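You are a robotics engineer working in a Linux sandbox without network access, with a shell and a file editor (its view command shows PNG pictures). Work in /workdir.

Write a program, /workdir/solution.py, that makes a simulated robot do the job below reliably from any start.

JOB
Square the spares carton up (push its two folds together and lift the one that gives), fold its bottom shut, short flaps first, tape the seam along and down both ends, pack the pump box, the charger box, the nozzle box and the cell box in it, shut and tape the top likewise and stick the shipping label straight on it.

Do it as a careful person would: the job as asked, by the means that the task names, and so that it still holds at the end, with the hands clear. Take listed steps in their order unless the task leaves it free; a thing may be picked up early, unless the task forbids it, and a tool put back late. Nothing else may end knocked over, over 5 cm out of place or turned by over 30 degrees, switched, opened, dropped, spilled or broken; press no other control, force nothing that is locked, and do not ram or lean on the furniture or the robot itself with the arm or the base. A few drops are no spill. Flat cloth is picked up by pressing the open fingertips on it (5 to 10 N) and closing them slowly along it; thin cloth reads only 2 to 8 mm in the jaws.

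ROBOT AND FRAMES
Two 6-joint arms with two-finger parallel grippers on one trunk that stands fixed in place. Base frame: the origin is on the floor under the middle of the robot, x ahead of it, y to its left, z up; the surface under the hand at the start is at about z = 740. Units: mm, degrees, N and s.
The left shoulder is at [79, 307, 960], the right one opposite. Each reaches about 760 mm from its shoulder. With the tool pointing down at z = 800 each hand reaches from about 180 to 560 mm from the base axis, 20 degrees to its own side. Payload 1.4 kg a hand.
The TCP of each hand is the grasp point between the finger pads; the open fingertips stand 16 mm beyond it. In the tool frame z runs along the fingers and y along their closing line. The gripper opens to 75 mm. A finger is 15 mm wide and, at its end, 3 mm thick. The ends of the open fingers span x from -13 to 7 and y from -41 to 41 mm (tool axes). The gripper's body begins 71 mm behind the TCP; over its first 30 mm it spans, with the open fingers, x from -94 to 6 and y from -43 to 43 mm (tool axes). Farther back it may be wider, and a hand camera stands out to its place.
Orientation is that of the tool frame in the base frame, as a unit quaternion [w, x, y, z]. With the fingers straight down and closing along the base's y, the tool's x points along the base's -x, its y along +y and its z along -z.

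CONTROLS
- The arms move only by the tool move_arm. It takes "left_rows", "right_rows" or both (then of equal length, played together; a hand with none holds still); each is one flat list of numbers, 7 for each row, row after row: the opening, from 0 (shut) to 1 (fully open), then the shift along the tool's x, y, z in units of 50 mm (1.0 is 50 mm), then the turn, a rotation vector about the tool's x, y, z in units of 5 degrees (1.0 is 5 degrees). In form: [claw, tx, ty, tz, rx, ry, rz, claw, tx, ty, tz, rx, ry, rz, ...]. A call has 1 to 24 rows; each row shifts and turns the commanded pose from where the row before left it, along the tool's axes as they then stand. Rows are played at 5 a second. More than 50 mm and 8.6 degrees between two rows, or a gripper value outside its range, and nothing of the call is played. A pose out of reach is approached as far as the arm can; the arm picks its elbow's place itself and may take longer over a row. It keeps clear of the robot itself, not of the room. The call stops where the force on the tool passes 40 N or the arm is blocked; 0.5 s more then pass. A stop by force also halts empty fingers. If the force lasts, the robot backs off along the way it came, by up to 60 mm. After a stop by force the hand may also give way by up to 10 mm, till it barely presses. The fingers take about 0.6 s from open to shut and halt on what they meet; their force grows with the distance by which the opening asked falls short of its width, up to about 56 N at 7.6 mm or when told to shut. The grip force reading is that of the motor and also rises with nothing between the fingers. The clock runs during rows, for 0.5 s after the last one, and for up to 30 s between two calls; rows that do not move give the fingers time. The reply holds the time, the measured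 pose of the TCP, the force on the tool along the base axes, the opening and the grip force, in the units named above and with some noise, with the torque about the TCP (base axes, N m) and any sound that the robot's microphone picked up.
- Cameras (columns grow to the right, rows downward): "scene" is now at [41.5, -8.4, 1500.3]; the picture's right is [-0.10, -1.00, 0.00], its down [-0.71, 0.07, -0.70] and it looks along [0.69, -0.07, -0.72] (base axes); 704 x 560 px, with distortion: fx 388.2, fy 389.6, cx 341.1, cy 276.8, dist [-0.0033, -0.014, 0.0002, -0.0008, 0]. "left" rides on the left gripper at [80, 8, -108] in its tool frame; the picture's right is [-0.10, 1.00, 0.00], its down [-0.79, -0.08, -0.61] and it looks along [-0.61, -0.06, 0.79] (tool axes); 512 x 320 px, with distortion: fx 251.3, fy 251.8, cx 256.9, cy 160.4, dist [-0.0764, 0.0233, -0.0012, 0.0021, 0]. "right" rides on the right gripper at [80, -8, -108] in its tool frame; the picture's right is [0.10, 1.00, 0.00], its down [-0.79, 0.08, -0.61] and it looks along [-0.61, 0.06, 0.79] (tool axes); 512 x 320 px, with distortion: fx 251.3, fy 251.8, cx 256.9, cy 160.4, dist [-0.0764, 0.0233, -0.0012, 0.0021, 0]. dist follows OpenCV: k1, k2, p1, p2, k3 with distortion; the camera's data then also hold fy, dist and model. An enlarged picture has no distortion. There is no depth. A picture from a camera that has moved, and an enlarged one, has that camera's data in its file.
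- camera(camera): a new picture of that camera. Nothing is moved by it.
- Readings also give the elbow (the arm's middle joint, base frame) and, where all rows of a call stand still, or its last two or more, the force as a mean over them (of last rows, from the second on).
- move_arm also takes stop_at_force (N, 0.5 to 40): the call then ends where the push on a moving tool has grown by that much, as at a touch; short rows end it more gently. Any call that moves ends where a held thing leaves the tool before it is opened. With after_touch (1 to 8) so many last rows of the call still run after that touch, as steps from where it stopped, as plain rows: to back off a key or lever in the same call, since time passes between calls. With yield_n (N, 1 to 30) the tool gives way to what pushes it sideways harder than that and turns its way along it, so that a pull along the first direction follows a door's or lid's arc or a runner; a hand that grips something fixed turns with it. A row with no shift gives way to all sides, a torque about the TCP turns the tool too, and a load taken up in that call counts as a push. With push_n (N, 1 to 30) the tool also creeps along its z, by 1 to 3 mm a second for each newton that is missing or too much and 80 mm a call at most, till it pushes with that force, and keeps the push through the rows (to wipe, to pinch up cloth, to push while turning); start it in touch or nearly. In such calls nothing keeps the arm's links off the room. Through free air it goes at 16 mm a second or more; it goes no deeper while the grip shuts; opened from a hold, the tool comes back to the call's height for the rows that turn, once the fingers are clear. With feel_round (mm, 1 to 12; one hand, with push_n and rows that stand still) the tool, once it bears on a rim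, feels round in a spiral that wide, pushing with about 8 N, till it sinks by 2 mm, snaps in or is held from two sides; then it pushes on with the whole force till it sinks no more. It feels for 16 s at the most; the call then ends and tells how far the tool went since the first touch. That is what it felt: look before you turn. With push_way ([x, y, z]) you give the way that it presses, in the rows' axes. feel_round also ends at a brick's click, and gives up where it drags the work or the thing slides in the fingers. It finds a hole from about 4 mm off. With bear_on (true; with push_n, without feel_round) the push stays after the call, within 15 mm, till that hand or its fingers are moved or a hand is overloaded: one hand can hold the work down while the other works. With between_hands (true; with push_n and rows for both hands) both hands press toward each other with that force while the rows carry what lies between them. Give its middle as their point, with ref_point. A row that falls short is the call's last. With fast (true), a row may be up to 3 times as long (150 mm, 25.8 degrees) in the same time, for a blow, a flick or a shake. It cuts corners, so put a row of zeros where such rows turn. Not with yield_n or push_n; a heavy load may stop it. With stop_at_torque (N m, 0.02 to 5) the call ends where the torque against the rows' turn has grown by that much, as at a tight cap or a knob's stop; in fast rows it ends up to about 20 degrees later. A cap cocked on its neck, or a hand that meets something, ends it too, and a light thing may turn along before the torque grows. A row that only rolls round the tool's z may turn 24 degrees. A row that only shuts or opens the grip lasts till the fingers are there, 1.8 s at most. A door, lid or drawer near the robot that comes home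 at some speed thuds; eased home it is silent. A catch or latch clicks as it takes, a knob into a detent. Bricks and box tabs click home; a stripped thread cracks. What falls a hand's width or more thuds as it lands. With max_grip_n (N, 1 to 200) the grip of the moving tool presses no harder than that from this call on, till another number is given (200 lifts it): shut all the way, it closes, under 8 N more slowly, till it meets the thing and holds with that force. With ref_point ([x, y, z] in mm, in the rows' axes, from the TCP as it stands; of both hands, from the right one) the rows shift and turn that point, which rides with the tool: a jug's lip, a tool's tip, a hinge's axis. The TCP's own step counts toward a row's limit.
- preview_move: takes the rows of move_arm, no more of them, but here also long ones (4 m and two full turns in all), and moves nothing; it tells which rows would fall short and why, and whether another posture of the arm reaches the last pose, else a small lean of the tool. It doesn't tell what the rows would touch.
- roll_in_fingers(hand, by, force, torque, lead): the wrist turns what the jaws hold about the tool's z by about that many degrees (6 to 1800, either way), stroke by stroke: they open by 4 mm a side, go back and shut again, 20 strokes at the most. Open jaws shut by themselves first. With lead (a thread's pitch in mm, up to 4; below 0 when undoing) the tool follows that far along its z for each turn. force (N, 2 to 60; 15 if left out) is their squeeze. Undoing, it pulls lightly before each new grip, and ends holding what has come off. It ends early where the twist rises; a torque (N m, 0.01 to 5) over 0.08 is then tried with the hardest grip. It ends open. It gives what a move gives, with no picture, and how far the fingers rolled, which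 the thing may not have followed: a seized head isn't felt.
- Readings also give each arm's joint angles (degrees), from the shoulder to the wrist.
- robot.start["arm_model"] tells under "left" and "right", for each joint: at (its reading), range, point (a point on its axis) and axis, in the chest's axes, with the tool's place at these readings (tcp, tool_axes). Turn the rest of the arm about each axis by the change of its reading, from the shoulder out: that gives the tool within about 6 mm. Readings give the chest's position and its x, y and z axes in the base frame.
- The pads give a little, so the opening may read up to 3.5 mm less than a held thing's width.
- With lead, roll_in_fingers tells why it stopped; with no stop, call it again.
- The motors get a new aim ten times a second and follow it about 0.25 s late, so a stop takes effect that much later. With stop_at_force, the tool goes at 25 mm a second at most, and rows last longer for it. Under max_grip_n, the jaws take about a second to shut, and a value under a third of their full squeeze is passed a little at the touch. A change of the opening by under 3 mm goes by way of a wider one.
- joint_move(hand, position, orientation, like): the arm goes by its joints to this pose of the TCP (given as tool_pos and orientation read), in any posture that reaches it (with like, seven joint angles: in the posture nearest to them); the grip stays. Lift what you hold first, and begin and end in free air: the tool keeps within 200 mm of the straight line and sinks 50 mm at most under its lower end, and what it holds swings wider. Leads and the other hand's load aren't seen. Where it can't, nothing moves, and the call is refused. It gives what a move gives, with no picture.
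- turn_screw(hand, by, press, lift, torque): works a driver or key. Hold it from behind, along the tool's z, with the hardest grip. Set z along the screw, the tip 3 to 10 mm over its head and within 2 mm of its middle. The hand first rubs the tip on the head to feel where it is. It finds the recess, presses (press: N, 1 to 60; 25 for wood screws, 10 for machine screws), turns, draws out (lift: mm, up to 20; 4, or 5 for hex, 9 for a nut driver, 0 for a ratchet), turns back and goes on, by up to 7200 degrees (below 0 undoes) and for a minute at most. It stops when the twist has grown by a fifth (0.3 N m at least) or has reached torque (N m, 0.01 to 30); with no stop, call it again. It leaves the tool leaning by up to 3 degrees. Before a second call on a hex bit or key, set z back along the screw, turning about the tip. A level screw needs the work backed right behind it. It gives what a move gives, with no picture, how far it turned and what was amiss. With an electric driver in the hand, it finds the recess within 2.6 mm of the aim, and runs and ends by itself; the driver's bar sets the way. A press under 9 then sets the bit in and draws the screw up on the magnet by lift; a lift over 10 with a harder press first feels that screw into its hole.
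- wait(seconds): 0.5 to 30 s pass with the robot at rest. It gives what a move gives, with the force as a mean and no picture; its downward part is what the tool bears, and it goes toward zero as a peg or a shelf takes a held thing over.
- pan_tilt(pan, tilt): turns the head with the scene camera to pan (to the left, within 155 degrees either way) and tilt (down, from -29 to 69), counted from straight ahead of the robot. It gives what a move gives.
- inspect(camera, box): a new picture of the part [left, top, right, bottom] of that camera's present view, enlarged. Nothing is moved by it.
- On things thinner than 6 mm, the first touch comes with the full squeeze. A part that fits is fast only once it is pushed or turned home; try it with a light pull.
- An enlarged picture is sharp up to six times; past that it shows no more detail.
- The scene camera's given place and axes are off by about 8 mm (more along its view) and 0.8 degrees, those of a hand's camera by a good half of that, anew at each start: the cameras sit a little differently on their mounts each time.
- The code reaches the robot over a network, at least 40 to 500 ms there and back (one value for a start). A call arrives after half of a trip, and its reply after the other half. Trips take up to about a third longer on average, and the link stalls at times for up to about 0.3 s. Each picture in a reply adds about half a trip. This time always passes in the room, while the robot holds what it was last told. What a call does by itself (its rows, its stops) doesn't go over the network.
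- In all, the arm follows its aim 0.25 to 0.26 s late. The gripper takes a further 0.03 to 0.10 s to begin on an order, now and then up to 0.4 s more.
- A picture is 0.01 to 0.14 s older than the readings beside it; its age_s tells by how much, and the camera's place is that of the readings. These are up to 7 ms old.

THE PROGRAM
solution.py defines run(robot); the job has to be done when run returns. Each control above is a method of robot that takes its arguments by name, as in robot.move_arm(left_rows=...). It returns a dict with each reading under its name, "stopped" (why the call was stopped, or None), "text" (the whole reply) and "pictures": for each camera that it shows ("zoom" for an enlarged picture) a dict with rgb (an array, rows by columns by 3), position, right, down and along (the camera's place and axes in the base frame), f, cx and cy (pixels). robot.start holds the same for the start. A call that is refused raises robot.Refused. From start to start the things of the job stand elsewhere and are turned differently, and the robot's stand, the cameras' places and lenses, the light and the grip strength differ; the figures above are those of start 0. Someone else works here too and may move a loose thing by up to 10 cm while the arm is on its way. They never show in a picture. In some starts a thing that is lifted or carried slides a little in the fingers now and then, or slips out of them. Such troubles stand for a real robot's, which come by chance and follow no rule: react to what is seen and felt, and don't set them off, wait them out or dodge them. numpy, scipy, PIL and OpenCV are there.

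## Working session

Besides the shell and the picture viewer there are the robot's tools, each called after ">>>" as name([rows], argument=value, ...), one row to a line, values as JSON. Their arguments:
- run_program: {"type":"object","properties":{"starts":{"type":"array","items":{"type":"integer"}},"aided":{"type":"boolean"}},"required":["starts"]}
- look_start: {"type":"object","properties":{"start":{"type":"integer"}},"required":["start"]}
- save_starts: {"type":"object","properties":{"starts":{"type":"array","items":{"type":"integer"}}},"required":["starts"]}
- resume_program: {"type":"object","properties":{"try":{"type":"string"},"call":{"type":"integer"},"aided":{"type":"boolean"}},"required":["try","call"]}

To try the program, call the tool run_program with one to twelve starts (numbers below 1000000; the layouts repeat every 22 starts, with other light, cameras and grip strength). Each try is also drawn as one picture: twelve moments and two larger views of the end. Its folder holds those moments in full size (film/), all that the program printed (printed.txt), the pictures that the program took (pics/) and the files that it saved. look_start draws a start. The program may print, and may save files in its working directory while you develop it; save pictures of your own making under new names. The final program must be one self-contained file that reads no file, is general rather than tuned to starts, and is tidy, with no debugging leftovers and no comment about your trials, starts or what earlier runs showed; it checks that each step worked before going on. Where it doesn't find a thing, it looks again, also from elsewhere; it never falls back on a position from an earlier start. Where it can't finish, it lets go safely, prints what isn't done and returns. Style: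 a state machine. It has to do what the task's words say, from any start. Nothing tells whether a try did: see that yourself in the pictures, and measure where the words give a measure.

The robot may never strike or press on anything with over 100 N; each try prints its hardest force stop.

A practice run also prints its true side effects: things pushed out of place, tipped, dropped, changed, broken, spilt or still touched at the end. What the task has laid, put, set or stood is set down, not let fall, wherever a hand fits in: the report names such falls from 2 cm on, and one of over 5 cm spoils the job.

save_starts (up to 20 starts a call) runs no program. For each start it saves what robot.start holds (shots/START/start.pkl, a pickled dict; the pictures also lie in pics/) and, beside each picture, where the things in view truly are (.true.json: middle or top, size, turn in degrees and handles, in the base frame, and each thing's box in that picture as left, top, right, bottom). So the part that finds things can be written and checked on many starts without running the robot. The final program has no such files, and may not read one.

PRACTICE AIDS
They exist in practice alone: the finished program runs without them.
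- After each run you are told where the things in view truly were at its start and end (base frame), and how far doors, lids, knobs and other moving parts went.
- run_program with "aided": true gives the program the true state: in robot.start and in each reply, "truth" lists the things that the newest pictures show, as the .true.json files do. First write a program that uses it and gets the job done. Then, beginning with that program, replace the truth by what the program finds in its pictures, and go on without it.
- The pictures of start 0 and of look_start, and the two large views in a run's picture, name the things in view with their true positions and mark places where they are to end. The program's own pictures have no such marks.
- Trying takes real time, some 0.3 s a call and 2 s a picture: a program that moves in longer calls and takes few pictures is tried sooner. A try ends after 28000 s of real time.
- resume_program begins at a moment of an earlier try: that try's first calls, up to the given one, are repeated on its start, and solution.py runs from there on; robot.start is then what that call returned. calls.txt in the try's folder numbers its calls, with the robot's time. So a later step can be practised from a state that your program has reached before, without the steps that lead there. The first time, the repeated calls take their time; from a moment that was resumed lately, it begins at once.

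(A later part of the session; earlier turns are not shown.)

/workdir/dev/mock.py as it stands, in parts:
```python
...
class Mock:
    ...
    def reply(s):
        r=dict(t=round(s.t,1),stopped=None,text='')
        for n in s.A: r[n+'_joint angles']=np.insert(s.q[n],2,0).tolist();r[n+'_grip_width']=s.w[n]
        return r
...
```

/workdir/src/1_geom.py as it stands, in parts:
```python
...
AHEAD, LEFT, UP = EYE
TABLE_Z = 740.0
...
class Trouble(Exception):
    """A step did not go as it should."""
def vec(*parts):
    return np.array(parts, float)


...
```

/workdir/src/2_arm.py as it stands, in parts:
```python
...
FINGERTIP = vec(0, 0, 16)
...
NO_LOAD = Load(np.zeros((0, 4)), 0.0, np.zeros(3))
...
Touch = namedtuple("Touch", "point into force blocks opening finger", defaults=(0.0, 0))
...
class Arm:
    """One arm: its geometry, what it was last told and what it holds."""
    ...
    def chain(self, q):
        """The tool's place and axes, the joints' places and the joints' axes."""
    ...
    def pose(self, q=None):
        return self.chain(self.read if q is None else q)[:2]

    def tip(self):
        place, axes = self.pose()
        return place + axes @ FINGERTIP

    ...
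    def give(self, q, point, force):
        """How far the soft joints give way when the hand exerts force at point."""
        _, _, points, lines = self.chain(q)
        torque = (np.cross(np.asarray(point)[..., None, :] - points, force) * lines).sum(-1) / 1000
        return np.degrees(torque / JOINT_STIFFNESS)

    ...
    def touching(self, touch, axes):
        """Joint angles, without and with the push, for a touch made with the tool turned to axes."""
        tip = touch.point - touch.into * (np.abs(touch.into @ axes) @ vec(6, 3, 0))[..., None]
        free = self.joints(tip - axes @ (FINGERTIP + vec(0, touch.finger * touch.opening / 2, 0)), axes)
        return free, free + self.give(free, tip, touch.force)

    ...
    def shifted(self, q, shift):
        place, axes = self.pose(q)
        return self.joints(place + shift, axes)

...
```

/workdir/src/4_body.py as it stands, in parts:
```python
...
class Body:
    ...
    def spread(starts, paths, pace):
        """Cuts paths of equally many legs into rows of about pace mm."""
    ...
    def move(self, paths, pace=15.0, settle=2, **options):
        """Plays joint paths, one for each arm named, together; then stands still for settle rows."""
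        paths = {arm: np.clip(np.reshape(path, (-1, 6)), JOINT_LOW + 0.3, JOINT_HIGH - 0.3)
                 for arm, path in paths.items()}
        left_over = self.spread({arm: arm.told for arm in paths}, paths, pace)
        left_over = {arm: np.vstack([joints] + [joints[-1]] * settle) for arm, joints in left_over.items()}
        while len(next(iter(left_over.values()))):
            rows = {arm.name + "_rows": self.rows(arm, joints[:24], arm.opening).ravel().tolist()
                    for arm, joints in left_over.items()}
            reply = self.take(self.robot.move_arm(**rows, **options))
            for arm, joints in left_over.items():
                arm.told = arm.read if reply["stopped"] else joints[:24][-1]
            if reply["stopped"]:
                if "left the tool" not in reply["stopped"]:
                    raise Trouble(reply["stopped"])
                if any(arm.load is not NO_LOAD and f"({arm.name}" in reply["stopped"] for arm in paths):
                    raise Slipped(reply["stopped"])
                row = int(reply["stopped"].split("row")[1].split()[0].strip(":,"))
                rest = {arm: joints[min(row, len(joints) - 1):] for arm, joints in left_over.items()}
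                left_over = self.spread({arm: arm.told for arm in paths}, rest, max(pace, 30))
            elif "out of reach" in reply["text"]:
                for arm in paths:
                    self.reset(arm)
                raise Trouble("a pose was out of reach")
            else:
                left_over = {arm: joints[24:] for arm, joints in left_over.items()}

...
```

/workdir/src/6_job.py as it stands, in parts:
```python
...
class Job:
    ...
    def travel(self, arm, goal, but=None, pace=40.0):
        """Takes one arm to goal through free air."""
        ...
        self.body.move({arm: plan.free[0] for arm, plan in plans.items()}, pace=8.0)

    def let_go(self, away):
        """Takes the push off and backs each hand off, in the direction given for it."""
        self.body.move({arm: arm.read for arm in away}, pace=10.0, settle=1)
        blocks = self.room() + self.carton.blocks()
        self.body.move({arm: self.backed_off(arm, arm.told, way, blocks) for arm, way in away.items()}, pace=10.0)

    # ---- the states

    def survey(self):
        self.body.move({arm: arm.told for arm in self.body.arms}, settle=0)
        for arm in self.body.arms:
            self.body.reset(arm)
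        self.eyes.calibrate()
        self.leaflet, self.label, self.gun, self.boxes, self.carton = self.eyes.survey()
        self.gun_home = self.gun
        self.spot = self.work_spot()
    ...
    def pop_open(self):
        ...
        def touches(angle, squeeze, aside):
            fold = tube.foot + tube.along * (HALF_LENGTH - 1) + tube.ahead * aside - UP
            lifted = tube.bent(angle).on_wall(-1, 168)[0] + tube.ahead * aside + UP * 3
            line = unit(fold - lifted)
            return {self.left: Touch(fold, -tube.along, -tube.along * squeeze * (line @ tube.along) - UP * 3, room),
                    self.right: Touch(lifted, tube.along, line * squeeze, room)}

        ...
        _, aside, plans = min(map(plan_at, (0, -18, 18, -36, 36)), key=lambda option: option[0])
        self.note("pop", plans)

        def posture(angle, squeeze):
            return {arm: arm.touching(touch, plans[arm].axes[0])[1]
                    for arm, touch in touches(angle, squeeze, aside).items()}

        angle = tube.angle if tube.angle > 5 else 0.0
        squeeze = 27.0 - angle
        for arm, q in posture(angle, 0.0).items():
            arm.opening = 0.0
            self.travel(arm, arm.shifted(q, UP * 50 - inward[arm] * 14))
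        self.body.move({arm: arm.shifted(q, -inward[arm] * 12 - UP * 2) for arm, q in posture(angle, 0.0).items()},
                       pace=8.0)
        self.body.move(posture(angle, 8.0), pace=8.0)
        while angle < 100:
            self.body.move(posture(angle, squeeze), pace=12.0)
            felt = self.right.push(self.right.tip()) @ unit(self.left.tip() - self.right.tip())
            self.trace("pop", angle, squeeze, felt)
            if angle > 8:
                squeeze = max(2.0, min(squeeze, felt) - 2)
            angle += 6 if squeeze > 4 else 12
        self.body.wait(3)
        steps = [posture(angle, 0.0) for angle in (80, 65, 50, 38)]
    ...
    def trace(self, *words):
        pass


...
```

```bash
cd /workdir; cat dev/hooks.py dev/build.py dev/mock.py
```

```text
# ================= DEV HOOKS
import pickle, time
np.set_printoptions(precision=1,suppress=True,linewidth=190)
class Proxy:
    def __init__(s,r): s.r=r;s.start=r.start;s.Refused=r.Refused;s.truth={};s.t=r.start.get('t',0);s.n=0;s.last=r.start;s.eat(r.start)
    def eat(s,x):
        s.t=x.get('t',s.t);s.last=x
        if 'truth' in x:
            T=x['truth'];T=T['things'] if isinstance(T,dict) else T
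            s.fresh=set()
            for t in T: s.truth[t['name']]=dict(t,at=s.t)
        if x.get('stopped'): print('  !! stop',x['stopped'][:110])
        for l in x.get('text','').split('\n'):
            if 'out of reach' in l: print('  !!',l[:200])
        return x
    def __getattr__(s,k):
        f=getattr(s.r,k)
        def g(**kw): s.n+=1;return s.eat(f(**kw))
        return g
def dump(o,seen):
    if isinstance(o,(Proxy,)): return ('@proxy',)
    if o is NO_LOAD: return ('@noload',)
    if isinstance(o,Arm) and id(o) in seen: return ('@arm',o.name)
    if isinstance(o,Body) and id(o) in seen: return ('@body',)
    if isinstance(o,tuple) and hasattr(o,'_fields'): return ('@nt',type(o).__name__,[dump(v,seen) for v in o])
    if isinstance(o,dict): return ('@dict',[(dump(k,seen),dump(v,seen)) for k,v in o.items()])
    if isinstance(o,(list,tuple)): return ('@'+type(o).__name__,[dump(v,seen) for v in o])
    if type(o).__module__==Job.__module__ and hasattr(o,'__dict__'):
        seen.add(id(o));return ('@obj',type(o).__name__,{k:dump(v,seen) for k,v in o.__dict__.items()})
    return o
def undump(o,job,proxy):
    if not(isinstance(o,tuple) and o and isinstance(o[0],str) and o[0][0]=='@'): return o
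    u=lambda v:undump(v,job,proxy);k=o[0]
    if k=='@proxy': return proxy
    if k=='@noload': return NO_LOAD
    if k=='@arm': return getattr(job.body,o[1])
    if k=='@body': return job.body
    if k=='@nt': return globals()[o[1]](*map(u,o[2]))
    if k=='@dict': return {u(a):u(b) for a,b in o[1]}
    if k=='@list': return [u(v) for v in o[1]]
    if k=='@tuple': return tuple(u(v) for v in o[1])
    C=globals()[o[1]]
    x={'Job':job,'DevJob':job,'Body':job.body,'Eyes':job.eyes,'TruthEyes':job.eyes}.get(o[1]) or (getattr(job.body,o[2]['name']) if o[1]=='Arm' else C.__new__(C))
    for a,b in o[2].items(): setattr(x,a,u(b))
    return x
def tval(P,n):
    t=P.truth.get(n);return t
def true_carton(P,guess):
    t={k[14:]:v for k,v in P.truth.items() if k.startswith('spares carton') and 'centre' in v};c=lambda n:vec(*t[n]['centre'])
    if isinstance(guess,Tube):
        w=max((k for k in t if k.endswith('wall')),key=lambda k:t[k]['at']);ang=t[w]['now'] if 'back' not in w else 180-t[w]['now']
        if '' in t: return Tube(*c('')[:2],t['']['yaw']+90,ang)
        k=Tube(0,0,heading(c('left top flap')-c('left bottom flap')),ang)
        return Tube(*(c('back wall')-k.slope()*2*HALF_WIDTH)[:2],k.yaw,ang)
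    up='top' if not guess.stilts else 'bottom';new=max(v['at'] for v in t.values())
    if t['']['at']<new-0.01: print('   (front wall is old)')
    yaw=guess.yaw+wrap(t['']['yaw']+90-guess.yaw,180);ex=yawed(yaw)[:,0];m=1 if (c('')-guess.centre)@ex<0 else -1
    C=c('')+ex*m*HALF_WIDTH;names={'left':'left','right':'right','front':'near' if m>0 else 'far','back':'far' if m>0 else 'near'}
    fl=dict(guess.flaps)
    for k,n in names.items():
        if f'{k} {up} flap' in t: fl[n]=t[f'{k} {up} flap']['now']
    return Carton(*C[:2],yaw,guess.stilts,fl)
def cstr(c):
    if isinstance(c,Tube): return 'tube %s yaw %.1f ang %.1f'%(c.foot[:2],c.yaw,c.angle)
    return 'carton %s yaw %.1f '%(c.centre[:2],c.yaw)+' '.join('%s %.0f'%(k[0],v) for k,v in c.flaps.items())
def brief(P):
    t={k[14:]:v for k,v in P.truth.items() if k.startswith('spares carton') and 'centre' in v}
    if not t: return ''
    new=max(v['at'] for v in t.values());t={k:v for k,v in t.items() if v['at']==new}
    s=' '.join('%s=%g'%(''.join(w[0] for w in k.split()),v['now']) for k,v in sorted(t.items()) if 'now' in v and abs(v['now'])>2.5 and k not in('back wall','right wall'))
    f=t.get('');return (('%s y%g t%g '%(f['centre'],f['yaw'],f['tilt'])) if f else '')+s+(' (old)' if new<P.t-0.01 else '')
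class TruthEyes(Eyes):
    def snap(s,P=None,kind='',guess=None,truth=None):
        r=s.body.robot
        if P is None: return s.body.take(r.camera(camera='scene'))
    def calibrate(s):
        b=s.body;b.take(b.robot.pan_tilt(pan=-12.0,tilt=50.0))
        for a in b.arms: a.opening=0.0
        b.move({a:PARKED for a in b.arms},pace=40.)
    def survey(s):
        s.snap()
        T=s.body.robot.truth;T.setdefault('carton leaflet',dict(centre=[686,-135,873],yaw=-90));T.setdefault('red tape gun',dict(centre=[494,-456,769],yaw=10));p=T['carton leaflet'];yaw=p['yaw']+90;f=vec(*p['centre'])-yawed(yaw)@vec(96,0,0)
        return (f[0],f[1],yaw),s.label(),s.gun(),{n:s.box(n) for n in BOX_SIZES},true_carton(s.body.robot,Tube(0,0,0,0))
    def label(s):
        t=s.body.robot.truth['shipping label'];return Block(vec(*t['centre']),yawed(t['yaw']+90),vec(57,38,0))
    def gun(s,guess=None):
        if guess: s.snap()
        t=s.body.robot.truth['red tape gun'];return Gun(*t['centre'][:2],t['yaw'])
    def box(s,n):
        t=s.body.robot.truth[n+' box'];return box_block(n,*t['centre'][:2],t['yaw'])
    def carton(s,guess):
        r=s.snap();c=true_carton(s.body.robot,guess)
        if 'pictures' in r:
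            p=r['pictures']['scene'];m=guess.middle() if isinstance(guess,Tube) else guess.top;d=m-p['position']
            u,v=[p['f']*(d@vec(*p[k]))/(d@vec(*p['along']))+p[o] for k,o in(('right','cx'),('down','cy'))]
            z=s.body.robot.inspect(camera='scene',box=[int(u-130),int(v-95),int(u+130),int(v+112)])['pictures']['zoom']
            pickle.dump((dict(p),dict(z),dump(guess,set()),dump(c,set()),[a.read for a in s.body.arms]),open('look_%06.1f.pkl'%s.body.robot.t,'wb'))
        print('  see',cstr(c),'|',brief(s.body.robot));return c
    tube=carton
class DevJob(Job):
    def note(s,what,plans):
        print('  plan',what,' '.join('%s %.2f (%d,%d)-(%d,%d)'%(a.name[0],p.cost,*[v for R in(p.axes[0],p.axes[-1]) for v in(heading(R[:,2]),-math.degrees(math.asin(R[2,2])))]) for a,p in plans.items()))
    def trace(s,*w):
        if VERBOSE is True or w[0] in VERBOSE: print('   ',*['%.1f'%x if isinstance(x,float) else x for x in w],*['%s%s'%(a.name[0],a.push(a.tip())) for a in s.body.arms if np.abs(a.told-PARKED).max()>8],brief(s.body.robot))
def run(robot):
    P=Proxy(robot);job=DevJob(P)
    if TRUTH: job.eyes=TruthEyes(job.body)
    state=job.survey;saves=[]
    if RESUME:
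        saves=[x for x in pickle.load(open(f'/workdir/runs/{RESUME}/states.pkl','rb')) if x[0]<=P.t+0.05]
        t,name,d,truth=saves.pop();undump(d,job,P);P.truth=truth|P.truth;state=getattr(job,STATE or name);job.body.take(robot.start);print('resume',t,P.t,name)
    n=0;count={}
    try:
        while state and state.__name__!=UNTIL:
            saves.append((P.t,state.__name__,dump(job,set()),dict(P.truth)));pickle.dump(saves,open('states.pkl','wb'))
            count[state.__name__]=count.get(state.__name__,0)+1
            if count[state.__name__]>MAXREP: print('too many');break
            print('==',state.__name__,'t',P.t)
            state=state()
    except Trouble as e:
        print('TROUBLE',e)
    saves.append((P.t,state.__name__ if state else 'end',dump(job,set()),dict(P.truth)));pickle.dump(saves,open('states.pkl','wb'))
#!/usr/bin/env python3
"""build.py [final] [KEY=value ...]; at=RUN:state[:k] prints the call to resume from"""
import sys,glob,pickle,py_compile,os
src=''.join(open(f).read() for f in sorted(glob.glob('/workdir/src/[0-9]*.py')))
if 'final' in sys.argv:
    open('/workdir/solution.py','w').write(src.rstrip()+'\n')
else:
    o=dict(TRUTH='True',RESUME='None',STATE='None',UNTIL='None',VERBOSE='()',MAXREP='6');extra=''
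    for a in sys.argv[1:]:
        k,v=a.split('=',1)
        if k=='at':
            run,st,*n=v.split(':');run=os.path.basename(glob.glob('/workdir/runs/'+run+'*')[0])
            t=[x[0] for x in pickle.load(open(f'/workdir/runs/{run}/states.pkl','rb')) if x[1]==st][int(n[0]) if n else 0]
            c=[l.split() for l in open(f'/workdir/runs/{run}/calls.txt')];c=[x for x in c if x and x[0].isdigit() and float(x[1])<=t+0.051]
            print('resume',run,'call',c[-1][0],c[-1][1],t);o['RESUME']=repr(run)
        elif k=='x': extra+=open('/workdir/dev/'+v).read()
        elif k in('STATE','UNTIL'): o[k]=repr(v)
        elif k=='VERBOSE': o[k]='True' if v=='1' else repr(tuple(v.split(',')))
        else: o[k]=v
    open('/workdir/solution.py','w').write(src+''.join(f'{k}={v}\n' for k,v in o.items())+open('/workdir/dev/hooks.py').read()+extra)
py_compile.compile('/workdir/solution.py',doraise=True)
"""kinematic mock: python3 mock.py layouts... ; uses ../solution.py (dev build)"""
import sys,json,pickle,os,time,io,contextlib
os.chdir('/tmp');exec(compile(open('/workdir/solution.py').read(),'solution.py','exec'))
def layout(s):
    d={}
    for cam in ('left','right','scene'):
        T=json.load(open(f'/workdir/shots/{s}/pics/000_{cam}.true.json'));T=T['things'] if isinstance(T,dict) else T
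        d.update({t['name']:t for t in T})
    f=f'/workdir/runs/039_start{s+22}/log.pkl'
    if os.path.exists(f): d.update(pickle.load(open(f,'rb'))['truth'])
    tb=true_carton(type('P',(),dict(truth={k:dict(v,at=0) for k,v in d.items()}))(),Tube(0,0,0,0))
    sh=d.get('folded teal t-shirt',dict(centre=[257,446]))['centre'];sx=round((sh[0]-7)/50)*50+7;sy=round((sh[1]+4)/50)*50-4
    d.setdefault('carton leaflet',dict(name='carton leaflet',centre=[sx+382,sy-631,873],yaw=-90))
    d.setdefault('red tape gun',dict(name='red tape gun',centre=[tb.foot[0]+69+(60 if s==8 else 0),tb.foot[1]-406,769],yaw=10))
    return d,tb
class Mock:
    class Refused(Exception): pass
    def __init__(s,lay):
        s.A={n:Arm(n) for n in('left','right')};st=pickle.load(open(f'/workdir/shots/{lay}/start.pkl','rb'))
        s.q={n:np.delete(np.array(st[n+'_joint angles']),2) for n in s.A};s.w={n:75. for n in s.A};s.t=0;s.truth,s.tube=layout(lay);s.start=s.reply();s.start['truth']=list(s.truth.values())
    def reply(s):
        r=dict(t=round(s.t,1),stopped=None,text='')
        for n in s.A: r[n+'_joint angles']=np.insert(s.q[n],2,0).tolist();r[n+'_grip_width']=s.w[n]
        return r
    def move_arm(s,**k):
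        for n,A in s.A.items():
            if n+'_rows' in k:
                p,R=A.pose(s.q[n]);rows=np.reshape(k[n+'_rows'],(-1,7));assert len(rows)<=24
                for r in rows:
                    assert np.linalg.norm(r[1:4])<=1 and np.linalg.norm(r[4:])*5<=8.6 and 0<=r[0]<=1,r
                    p=p+R@r[1:4]*50;R=R@rotation_of(r[4:]*5)
                s.q[n]=A.joints(p,R);s.w[n]=r[0]*75
        s.t+=len(rows)*.2+.7;return s.reply()
    def wait(s,seconds): s.t+=seconds;return s.reply()
    def __getattr__(s,k): return lambda **kw:s.reply()
class MockEyes(TruthEyes):
    def survey(s): r=TruthEyes.survey(s);return r[:4]+(s.body.robot.r.tube,)
    def carton(s,g): return g
    tube=carton
    def gun(s,g=None): return g or TruthEyes.gun(s)
if os.path.exists('/workdir/dev/mock_extra.py'): exec(open('/workdir/dev/mock_extra.py').read())
TruthEyes_=TruthEyes
def go(lay):
    P=Proxy(Mock(lay));job=DevJob(P);job.eyes=MockEyes(job.body);state=job.survey;out=[];t0=time.time();job.trace=lambda *a:None;job.mock=True
    job.note=(lambda w,p:out.append('%s:%s'%(w,'/'.join('%.1f'%min(x.cost,99) for x in p.values())))) if len(LAYS)>1 else job.note
    try:
        for _ in range(80):
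            if not state or state.__name__==UNTIL: break
            state=state()
    except Trouble as e: out.append('TROUBLE %s %s'%(state.__name__,e))
    print(lay,job.spot,'%ds %dcalls %.0fcpu'%(P.t,P.n,time.time()-t0),' '.join(out),flush=True)
LAYS=[int(a) for a in sys.argv[1:]] or list(range(22))
if __name__=='__main__':
    if len(LAYS)==1: go(LAYS[0])
    else:
        import multiprocessing as mp
        with mp.Pool(2) as p: p.map(go,LAYS,1)
```

```bash
cd /workdir; cat runs/044_start18/printed.txt; cat runs/044_start18/calls.txt | cut -c1-200; ls runs/044_start18; echo; cat runs/043_start18/printed.txt | cut -c1-220
```

```text
== survey t 0.0
== pop_open t 8.1
  see tube [425. -50.] yaw 0.0 ang 2.0 | [425.0, -50.0, 742.0] y-90 t0 
  plan pop l 0.26 (-64,58)-(-64,58) r 0.32 (42,46)-(42,46)
  !! stop stopped in row 3 (left hand): the force on the tool passed its limit at 40 N (the readings are from after the 
TROUBLE stopped in row 3 (left hand): the force on the tool passed its limit at 40 N (the readings are from after the stop); the commanded pose is now the measured one
1 0.8 s move_arm
2 1.6 s joint_move
3 2.3 s joint_move
4 3.5 s pan_tilt
5 8.1 s move_arm
6 8.1 s camera
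7 8.3 s camera
8 8.4 s inspect
9 13.5 s move_arm
10 17.3 s move_arm
11 19.7 s move_arm
12 20.9 s move_arm
calls.txt
film
film.png
look_0008.1.pkl
pics
printed.txt
solution.py
states.pkl

== survey t 0.0
== pop_open t 8.1
  see tube [425. -50.] yaw 0.0 ang 2.0 | [425.0, -50.0, 742.0] y-90 t0 
  plan pop l 0.20 (-64,58)-(-64,58) r 0.24 (39,42)-(39,42)
    pop 0 27.0 26.0 l[  0.1 -25.5  -3.1] r[ 1.1 25.9 -1.8] [425.0, -45.0, 742.0] y-89 t0 
    pop 5 27.0 24.9 l[  0.1 -25.5  -3.1] r[-0.2 24.9 -0.4] [424.0, -45.0, 742.0] y-89 t0 lw=5.4
    pop 10 27.0 25.1 l[  0.1 -25.3  -2.8] r[-0.5 25.  -1.4] [424.0, -46.0, 742.0] y-89 t0 lw=10.5
    pop 16 23.1 22.5 l[  0.3 -21.5  -3. ] r[ 1.3 22.1 -4. ] [423.0, -46.0, 742.0] y-90 t0 lw=16.5
    pop 22 20.5 19.7 l[  0.4 -19.   -3.2] r[ 0.8 19.3 -4. ] [423.0, -46.0, 742.0] y-90 t0 lw=22.1
    pop 28 17.7 17.1 l[  0.1 -15.9  -2.5] r[ 1.  16.4 -5.1] [423.0, -48.0, 742.0] y-90 t0 lw=31.6
    pop 34 15.1 14.2 l[  0.1 -13.4  -2.5] r[ 1.1 13.2 -5.9] [423.0, -48.0, 742.0] y-90 t0 lw=38.8
    pop 40 12.2 3.6 l[ 0.2 -5.2 -0. ] r[-0.1  3.5 -0.8] [414.0, -71.0, 745.0] y-91 t2 lw=62.3
    pop 46 1.6 -0.2 l[ 0.3  1.7 -0.7] r[-0.1  0.   0.6] [419.0, -58.0, 760.0] y-89 t9 lw=39.1
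== pop_open t 50.4
  see tube [420. -54.] yaw 2.0 ang 13.9 | [420.0, -54.0, 742.0] y-88 t0 
  plan pop l 0.20 (-62,58)-(-62,58) r 0.25 (41,42)-(41,42)
  !! stop stopped in row 7 (right hand): the force on the tool passed its limit at 40 N (the readings are from after the
TROUBLE stopped in row 7 (right hand): the force on the tool passed its limit at 40 N (the readings are from after the stop); the commanded pose is now the measured one
```

```bash
cd /workdir; cat dev/lib1.py | cut -c1-220; echo ------; cat dev/lib2.py | cut -c1-220
```

```text
def grasp(flip,a,s=-60,d=-6):
    z=V(math.sin(math.radians(a)),0,-math.cos(math.radians(a)));R=frame(z,y=[0,-1 if flip else 1,0]);return V(s,-17,d),R
ROLLER=V(141,-50,0);ROLL=V(32,7.5,0)
def gun_frame(sig,t):
    u=V(math.cos(math.radians(sig)),math.sin(math.radians(sig)),0);gx=-V(0,0,1)*math.cos(math.radians(t))-u*math.sin(math.radians(t));gy=-u*math.cos(math.radians(t))+V(0,0,1)*math.sin(math.radians(t))
    return np.c_[gx,gy,np.cross(gx,gy)]
def on_gun(c,G,g): return c+G@g[0],G@g[1]
def zoom_at(b,P,w=130,cam=None):
    c=cam or b.cam('scene');u=c.px(P)[0];h=w*560/704
    x0=min(max(u[0]-w/2,0),704-w);y0=min(max(u[1]-h/2,0),560-h)
    b.zoom('scene',[x0,y0,x0+w,y0+h]);return c
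def push(h,p,R,loads,claw=None):
    """command that leaves the tool at p,R while it exerts the forces of loads (point, force)"""
    q=ik(h,p,R);W=np.zeros(6)
    for P,F in loads: W+=np.r_[F,np.cross((P-p)/1000,F)]
    return (*fk(h,q+np.degrees(jac(h,q).T@W/KJ)),claw)
COM=V(25,0,-3)
def gun_cmd(g,roller,G,F=(0,0,0)):
    c=roller-G@ROLLER;p,R=on_gun(c,G,g)
    return push('right',p,R,[(c+G@COM,V(0,0,4.8)),(roller,np.asarray(F,float))],0)
def gun_now(b,g):
    p,R=b.pose('right');G=R@g[1].T;return p+G@(ROLLER-g[0]),G
def gun_force(b,g):
    ro,G=gun_now(b,g);p,R=b.pose('right');q=ik('right',p,R);J=jac('right',q)
    tau=KJ*np.radians(ik('right',*b.cmd['right'])-q)-J.T@np.r_[0,0,4.8,np.cross((ro+G@(COM-ROLLER)-p)/1000,V(0,0,4.8))]
    Jp=J[:3]+np.cross(J[3:].T,(ro-p)/1000).T;w=1/V(.4,.4,.4,.06,.06,.06)
    return np.linalg.lstsq(Jp.T*w[:,None],tau*w,rcond=None)[0]
def gshow(b,g,tag=''):
    ro,G=gun_now(b,g);t=b.truth.get('red tape gun',{})
    print(f'#{b.n}',tag,'ro',ro,'gx',G[:,0]*10,'F',gun_force(b,g),'dc',V(*t.get('centre',[0,0,0]))-ro+G@ROLLER,b.last.get('heard',''))
------
def cs(t): return math.cos(math.radians(t)),math.sin(math.radians(t))
def seg(a,b,n,r0,r1=None):
    t=np.linspace(0,1,n)[:,None];return np.c_[V(*a)*(1-t)+V(*b)*t,np.linspace(r0,r0 if r1 is None else r1,n)]
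def hand_balls(h,w):
    """spheres (x,y,z,r) in the tool frame; the last 14 mm of the fingers are left out"""
    B=[]
    for s in (-1,1):
        for a,c in (((6,2),(6,-58)),((-19,2),(-65,-45)),((-65,-45),(-90,-58)),((-6,2),(-44,-58))):
            for out in (0,1):
                y=lambda z:s*(w/2+out*(3+(16-z)*0.31))
                B.append(seg((a[0],y(a[1]),a[1]),(c[0],y(c[1]),c[1]),4,0))
        for x in (-4,-30,-58,-84):
            for z in (-68,-91): B.append([[x,s*35,z,10],[x,0,z,10]])
    B+=[seg((-44,0,-110),(-44,0,-166),3,34),seg((0,0,-118),(60,8*SIDE[h],-118),4,7),[[82,8*SIDE[h],-116,18]]]
    return np.vstack(B)
_HB={}
def balls(h,p,R,w):
    k=(h,round(w))
    if k not in _HB: _HB[k]=hand_balls(h,w)
    B=_HB[k];q=ik(h,p,R);P=fk(h,q,True)[2]
    return np.vstack([np.c_[B[:,:3]@R.T+p,B[:,3]],seg(P[3],P[2],3,36),seg(P[2],P[1],6,40,45)])
def box_gap(B,box):
    c,R,half=box;d=np.abs((B[:,:3]-c)@R)-half
    return float((np.linalg.norm(np.maximum(d,0),axis=1)+np.minimum(d.max(1),0)-B[:,3]).min())
def pair_gap(A,B): return float((np.linalg.norm(A[:,None,:3]-B[None,:,:3],axis=2)-A[:,None,3]-B[None,:,3]).min())
I3=np.eye(3)
DECK=(V(-100,0,600),I3,V(260,440,293));TABLE=(V(600,0,700),I3,V(420,1200,40))
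def quality(h,p,R,w,obs,cap=15):
    m=margin(h,p,R)
    if m<-20: return m
    B=balls(h,p,R,w)
    return min(m,cap,box_gap(B,DECK)-12,box_gap(B,TABLE)+3,*[box_gap(B,o) for o in obs])
def carton_now(b):
    """centre and axes (bottom->top, towards left end, third) from the truth"""
    t=b.truth;g=lambda n:V(*t['spares carton'+n]['centre'])
    return g,t
def pinch_R(a,lean=65): return ry(a)@frame(V(math.cos(math.radians(lean)),-math.sin(math.radians(lean)),0),y=[0,0,1])
def tr2(b,tag=''):
    t=b.truth;g=lambda n:V(*t['spares carton '+n]['centre']) if 'spares carton '+n in t else V(0,0,0)
    f=t['spares carton'];print(f'#{b.n}',tag,f['tilt'],'L',g('left wall'),'R',g('right wall'),' '.join(f"{''.join(w[0] for w in k.split()[2:])}={v['now']:g}" for k,v in sorted(t.items()) if 'now' in v and abs(v['now'])>1
def sync(b,h,p=None,R=None):
    if p is None: p,R=b.pose(h)
    q=ik(h,p,R);r=b.note(b.r.joint_move(hand=h,position=[float(v) for v in p],orientation=q_of(R),like=[float(v) for v in np.insert(q,2,0)]))
    b.cmd[h]=(p,R);b.states[b.n]=(dict(b.cmd),dict(b.claw));b.show('sync',[h])
def blend(A,B,t): return from_rv(rv(B@A.T)*min(1,max(0,t)))@A
UP=V(0,0,1)
def fold(b,h,H,d,Rf,steps,M,rf=lambda phi:60,offf=lambda phi:7,claw=0,show=True):
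    for phi in steps:
        c,s=cs(phi);u=d*s+UP*c;n=d*c-UP*s;r=rf(phi)
        F=n*M/r*1000*min(1,max(0,phi)/25)
        glide(b,{h:ff(h,H+u*r-n*offf(phi),Rf(phi),F,claw)},n=3,hold=1)
        if show: print(tip(b,h),wrench(b,h),end='');tr2(b,phi)
def pose_true(b,zh=923):
    t=b.truth;L=V(*t['spares carton left wall']['centre']);R=V(*t['spares carton right wall']['centre'])
    if L[1]<R[1]: L,R=R,L
    C=(L+R)/2;C[2]=zh;psi=math.degrees(math.atan2(R[0]-L[0],L[1]-R[1]));Y=rz(psi);return C,psi,Y[:,0],Y[:,1]
def jaw_R(d,ex,lean,fwd):
    """fingers closing along the carton, leaning outward and forward; the camera on the robot's side"""
    c,s=cs(lean);z=d*s-UP*c;y=d*c+UP*s;c,s=cs(fwd);z=z*c+ex*s
    R=frame(z,y=y);return R if R[:,0]@ex<0 else frame(z,y=-y)
def jaw_at(h,P,R,d,w,F=(0,0,0)):
    """the inner fingertip at P"""
    sg=np.sign(R[:,1]@d);return ff(h,P,R,F,w/75,off=TIP+V(0,sg*w/2,0))
def hold_R(ex,ey):
    R=frame(-ey*0.6-UP*0.8,y=ex);return R if R[:,0]@ey>0 else frame(R[:,2],y=-ex)
def fetch_gun(b,c0=V(494,-456,769),yaw=10,c1=V(495,-477,769),yaw1=58):
    h='right';g=grasp(0,20,-75);p,R=on_gun(c0,rz(yaw),g)
    b.jgo(h,p+UP*130,R,0.8);b.go(h,p,R,0.8);b.go(h,p,R,0,hold=5)
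    def carry(c,G,g,n=4): p,R=on_gun(c,G,g);glide(b,{h:push(h,p,R,[(c+G@COM,V(0,0,4.8))],0)},n=n)
    carry(c0+UP*20,rz(yaw),g);carry(c1+UP*20,rz(yaw1),g);p,R=on_gun(c1,rz(yaw1),g);b.go(h,p,R,0);b.go(h,p,R,0.8,hold=4);b.go(h,p+UP*90)
    g=grasp(1,15,-55);p,R=on_gun(c1,rz(yaw1),g)
    b.jgo(h,p+UP*110,R,0.8);b.go(h,p,R,0.8);b.go(h,p,R,0,hold=5);carry(c1+UP*140,rz(yaw1),g);gshow(b,g)
    return g
def gun_balls(roller,G):
    B=[[141,-50,z,15] for z in(-15,0,15)]+[[50+27*math.cos(a),8+27*math.sin(a),0,29] for a in np.arange(8)*math.pi/4]+[[110,-35,0,28]]
    B=np.vstack([B,seg((-15,-17,0),(-140,-17,0),6,16)]);return np.c_[(B[:,:3]-ROLLER)@G.T+roller,B[:,3]]
POLE=seg((0,0,893),(0,0,1450),12,45)
```

```bash
cd /workdir; cat dev/off.py; cat > /tmp/a.py <<'E'
import sys;sys.path.insert(0,'/workdir/dev')
exec(open('/workdir/dev/off.py').read())
import pickle
s=pickle.load(open('/workdir/runs/044_start18/states.pkl','rb'))
def find(o,name):
    if isinstance(o,tuple) and len(o)==3 and o[0]=='@obj':
        if o[1]=='Arm' and o[2]['name']==name: return o[2]
        for v in o[2].values():
            r=find(v,name)
            if r: return r
    if isinstance(o,tuple) and len(o)==2 and o[0] in('@tuple','@list'):
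        for v in o[1]:
            r=find(v,name)
            if r: return r
for run in('043','044'):
  s=pickle.load(open(f'/workdir/runs/{run}_start18/states.pkl','rb'))
  for n in('left','right'):
    d=find(s[-1][2],n);A=Arm(n);q=d['read'];A.read=q
    p,R,pts,lines=A.chain(q)
    J=np.vstack([np.cross(lines,(p-pts)/1000).T,lines.T])
    W=np.linalg.inv(J.T)[:3]*vec(.4,.4,.4,.06,.06,.06)
    print(run,n,q,d['told'],A.tip(),np.abs(W).sum(1),np.linalg.norm(W,axis=0))
E
python3 /tmp/a.py
```

```text
import glob,time,sys
for f in sorted(glob.glob('/workdir/src/[0-9]*.py')): exec(compile(open(f).read(),f,'exec'))
np.set_printoptions(precision=1,suppress=True,linewidth=170)
L,R_=Arm('left'),Arm('right')
TBL=Block(vec(600,0,700),EYE,vec(420,1200,40))
def azp(R):
    z=R[:,2];return '(%d,%d)'%(heading(z),-math.degrees(math.asin(z[2])))
043 left [ 20.5  37.5 115.    2.6  69.9  23.5] [ 20.5  37.5 115.    2.6  69.9  23.5] [417.4  81.9 745.9] [3.5 2.1 1.5] [1.1 1.5 2.  0.3 0.1 0.2]
043 right [-25.9  34.1 125.6  -2.   46.3 -29. ] [-25.9  34.1 125.6  -2.   46.3 -29. ] [ 429.7 -356.7  751. ] [3.  3.2 1.6] [1.2 1.6 1.9 0.3 0.1 0.2]
044 left [ 19.4  39.3 111.7   6.9  68.8  20.3] [ 19.4  39.3 111.7   6.9  68.8  20.3] [420.   88.2 742.7] [3.6 2.1 1.4] [1.  1.5 2.1 0.3 0.1 0.2]
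044 right [-24.3  33.8 124.9   0.2  49.8 -25.4] [-24.3  33.8 124.9   0.2  49.8 -25.4] [ 426.8 -352.3  748.3] [3.1 3.1 1.6] [1.2 1.6 1.9 0.3 0.1 0.2]
```

View /workdir/runs/044_start18/film.png

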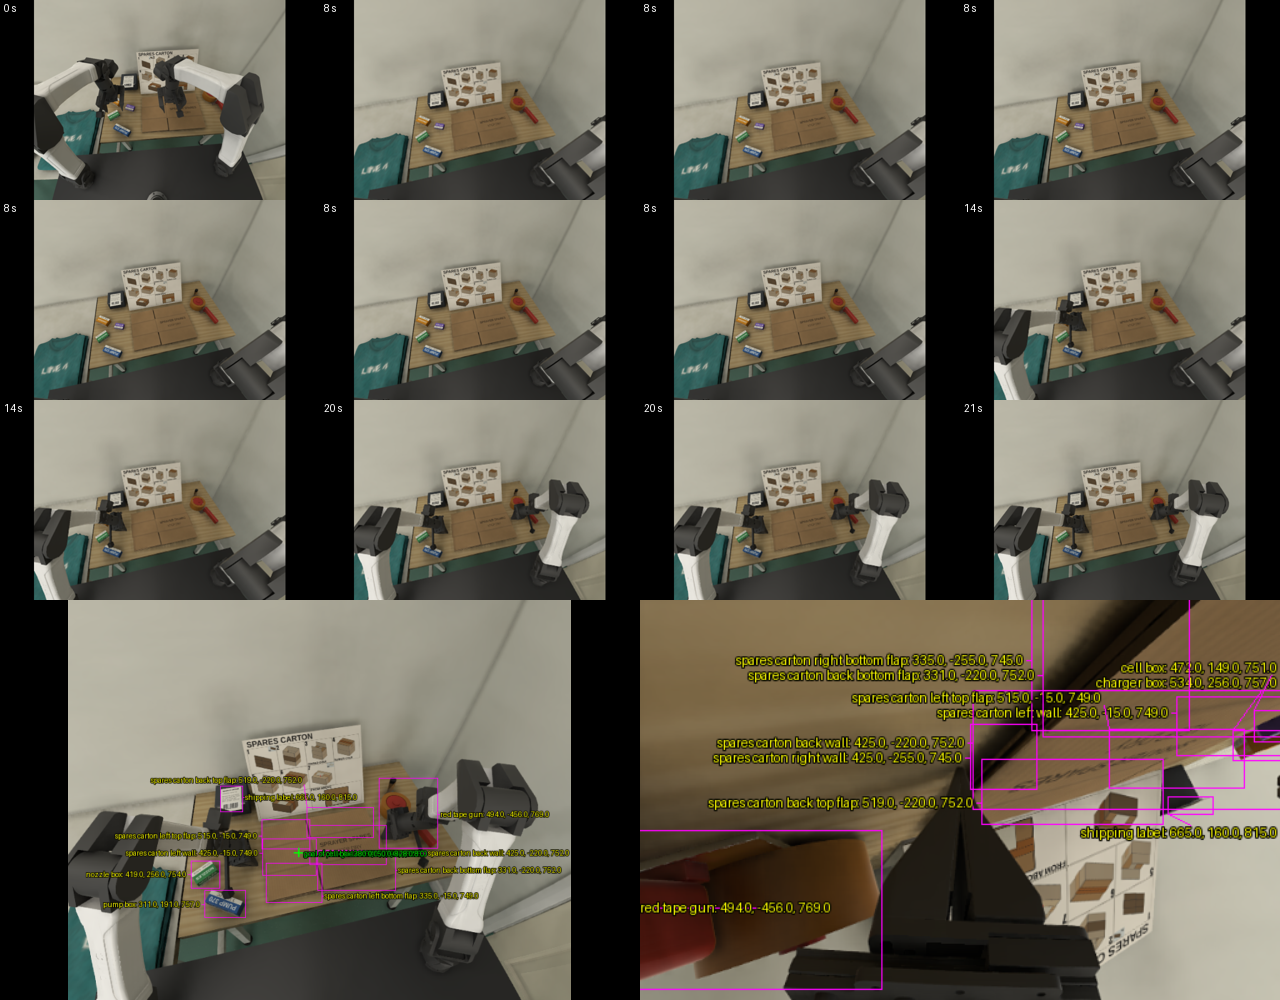

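```bash
cd /workdir; python3 - <<'E'
p='src/6_job.py';s=open(p).read()
s=s.replace("""            return {self.left: Touch(fold, -tube.along, -tube.along * squeeze * (line @ tube.along) - UP * 3, room),
""","""            hold = -tube.along * squeeze * (line @ tube.along) - UP * np.clip(squeeze / 5 - 2, 0, 3)
            return {self.left: Touch(fold, -tube.along, hold, room),
""")
s=s.replace("""        def posture(angle, squeeze):
            return {arm: arm.touching(touch, plans[arm].axes[0])[1]
                    for arm, touch in touches(angle, squeeze, aside).items()}
""","""        def posture(angle, squeeze):
            return {arm: arm.touching(touch._replace(point=touch.point + UP * level[arm]), plans[arm].axes[0])[1]
                    for arm, touch in touches(angle, squeeze, aside).items()}
""")
s=s.replace("""        squeeze = 27.0 - angle
        for arm, q in posture(angle, 0.0).items():
            arm.opening = 0.0
            self.travel(arm, arm.shifted(q, UP * 50 - inward[arm] * 14))
        self.body.move({arm: arm.shifted(q, -inward[arm] * 12 - UP * 2) for arm, q in posture(angle, 0.0).items()},
                       pace=8.0)
        self.body.move(posture(angle, 8.0), pace=8.0)
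""","""        squeeze, level = 27.0 - angle, dict.fromkeys(plans, 0.0)
        beside = {arm: arm.shifted(q, -inward[arm] * 12) for arm, q in posture(0.0, 0.0).items()}
        for arm, q in beside.items():
            arm.opening = 0.0
            self.travel(arm, arm.shifted(q, UP * 40))
        level = self.feel_table(beside)
        self.body.move(posture(angle, 0.0), pace=5.0, settle=0)
        self.body.move(posture(angle, 8.0), pace=6.0)
""")
s=s.replace("""    # ---- the states
""","""    def feel_table(self, postures):
        \"\"\"Sets the fingertips on the table, lifts them a hair and tells how far off each arm's height is.\"\"\"
        down = {}
        for arm, q in postures.items():
            place, axes = arm.pose(q)
            down[arm] = arm.shifted(q, UP * (TABLE_Z + 2 - (place + axes @ FINGERTIP)[2]))
        self.body.move({arm: arm.shifted(q, UP * 10) for arm, q in down.items()}, pace=10.0, settle=0)
        self.body.move({arm: q + arm.give(q, arm.pose(q)[0], -UP * 2.5) for arm, q in down.items()}, pace=3.0)
        level = {arm: float(np.clip(arm.tip()[2] - TABLE_Z - 2, -8, 8)) for arm in down}
        self.trace("table", *level.values())
        self.body.move({arm: arm.shifted(q, UP * (level[arm] + 2)) for arm, q in down.items()}, pace=6.0)
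        return {arm: offset + 2 for arm, offset in level.items()}

    # ---- the states
""")
open(p,'w').write(s)
p='src/4_body.py';s=open(p).read()
s=s.replace("""            if reply["stopped"]:
                if "left the tool" not in reply["stopped"]:
                    raise Trouble(reply["stopped"])
""","""            if reply["stopped"]:
                jolts += "left the tool" not in reply["stopped"]
                if jolts > 1:
                    raise Trouble(reply["stopped"])
""")
s=s.replace("""                if any(arm.load is not NO_LOAD and f"({arm.name}" in reply["stopped"] for arm in paths):
""","""                if "left the tool" in reply["stopped"] and any(
                        arm.load is not NO_LOAD and f"({arm.name}" in reply["stopped"] for arm in paths):
""")
s=s.replace("""                left_over = self.spread({arm: arm.told for arm in paths}, rest, max(pace, 30))
""","""                left_over = self.spread({arm: arm.told for arm in paths}, rest, pace + 1)
""")
s=s.replace("""        while len(next(iter(left_over.values()))):
""","""        jolts = 0
        while len(next(iter(left_over.values()))):
""")
open(p,'w').write(s)
p='dev/hooks.py';s=open(p).read()
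s=s.replace("""print('  !! stop',x['stopped'][:110])""","""print('  !! stop',s.t,x['stopped'][:75],x.get('left_contact_force'),x.get('right_contact_force'))""")
open(p,'w').write(s)
E
python3 dev/build.py VERBOSE=1
```

```text
(no output)
```

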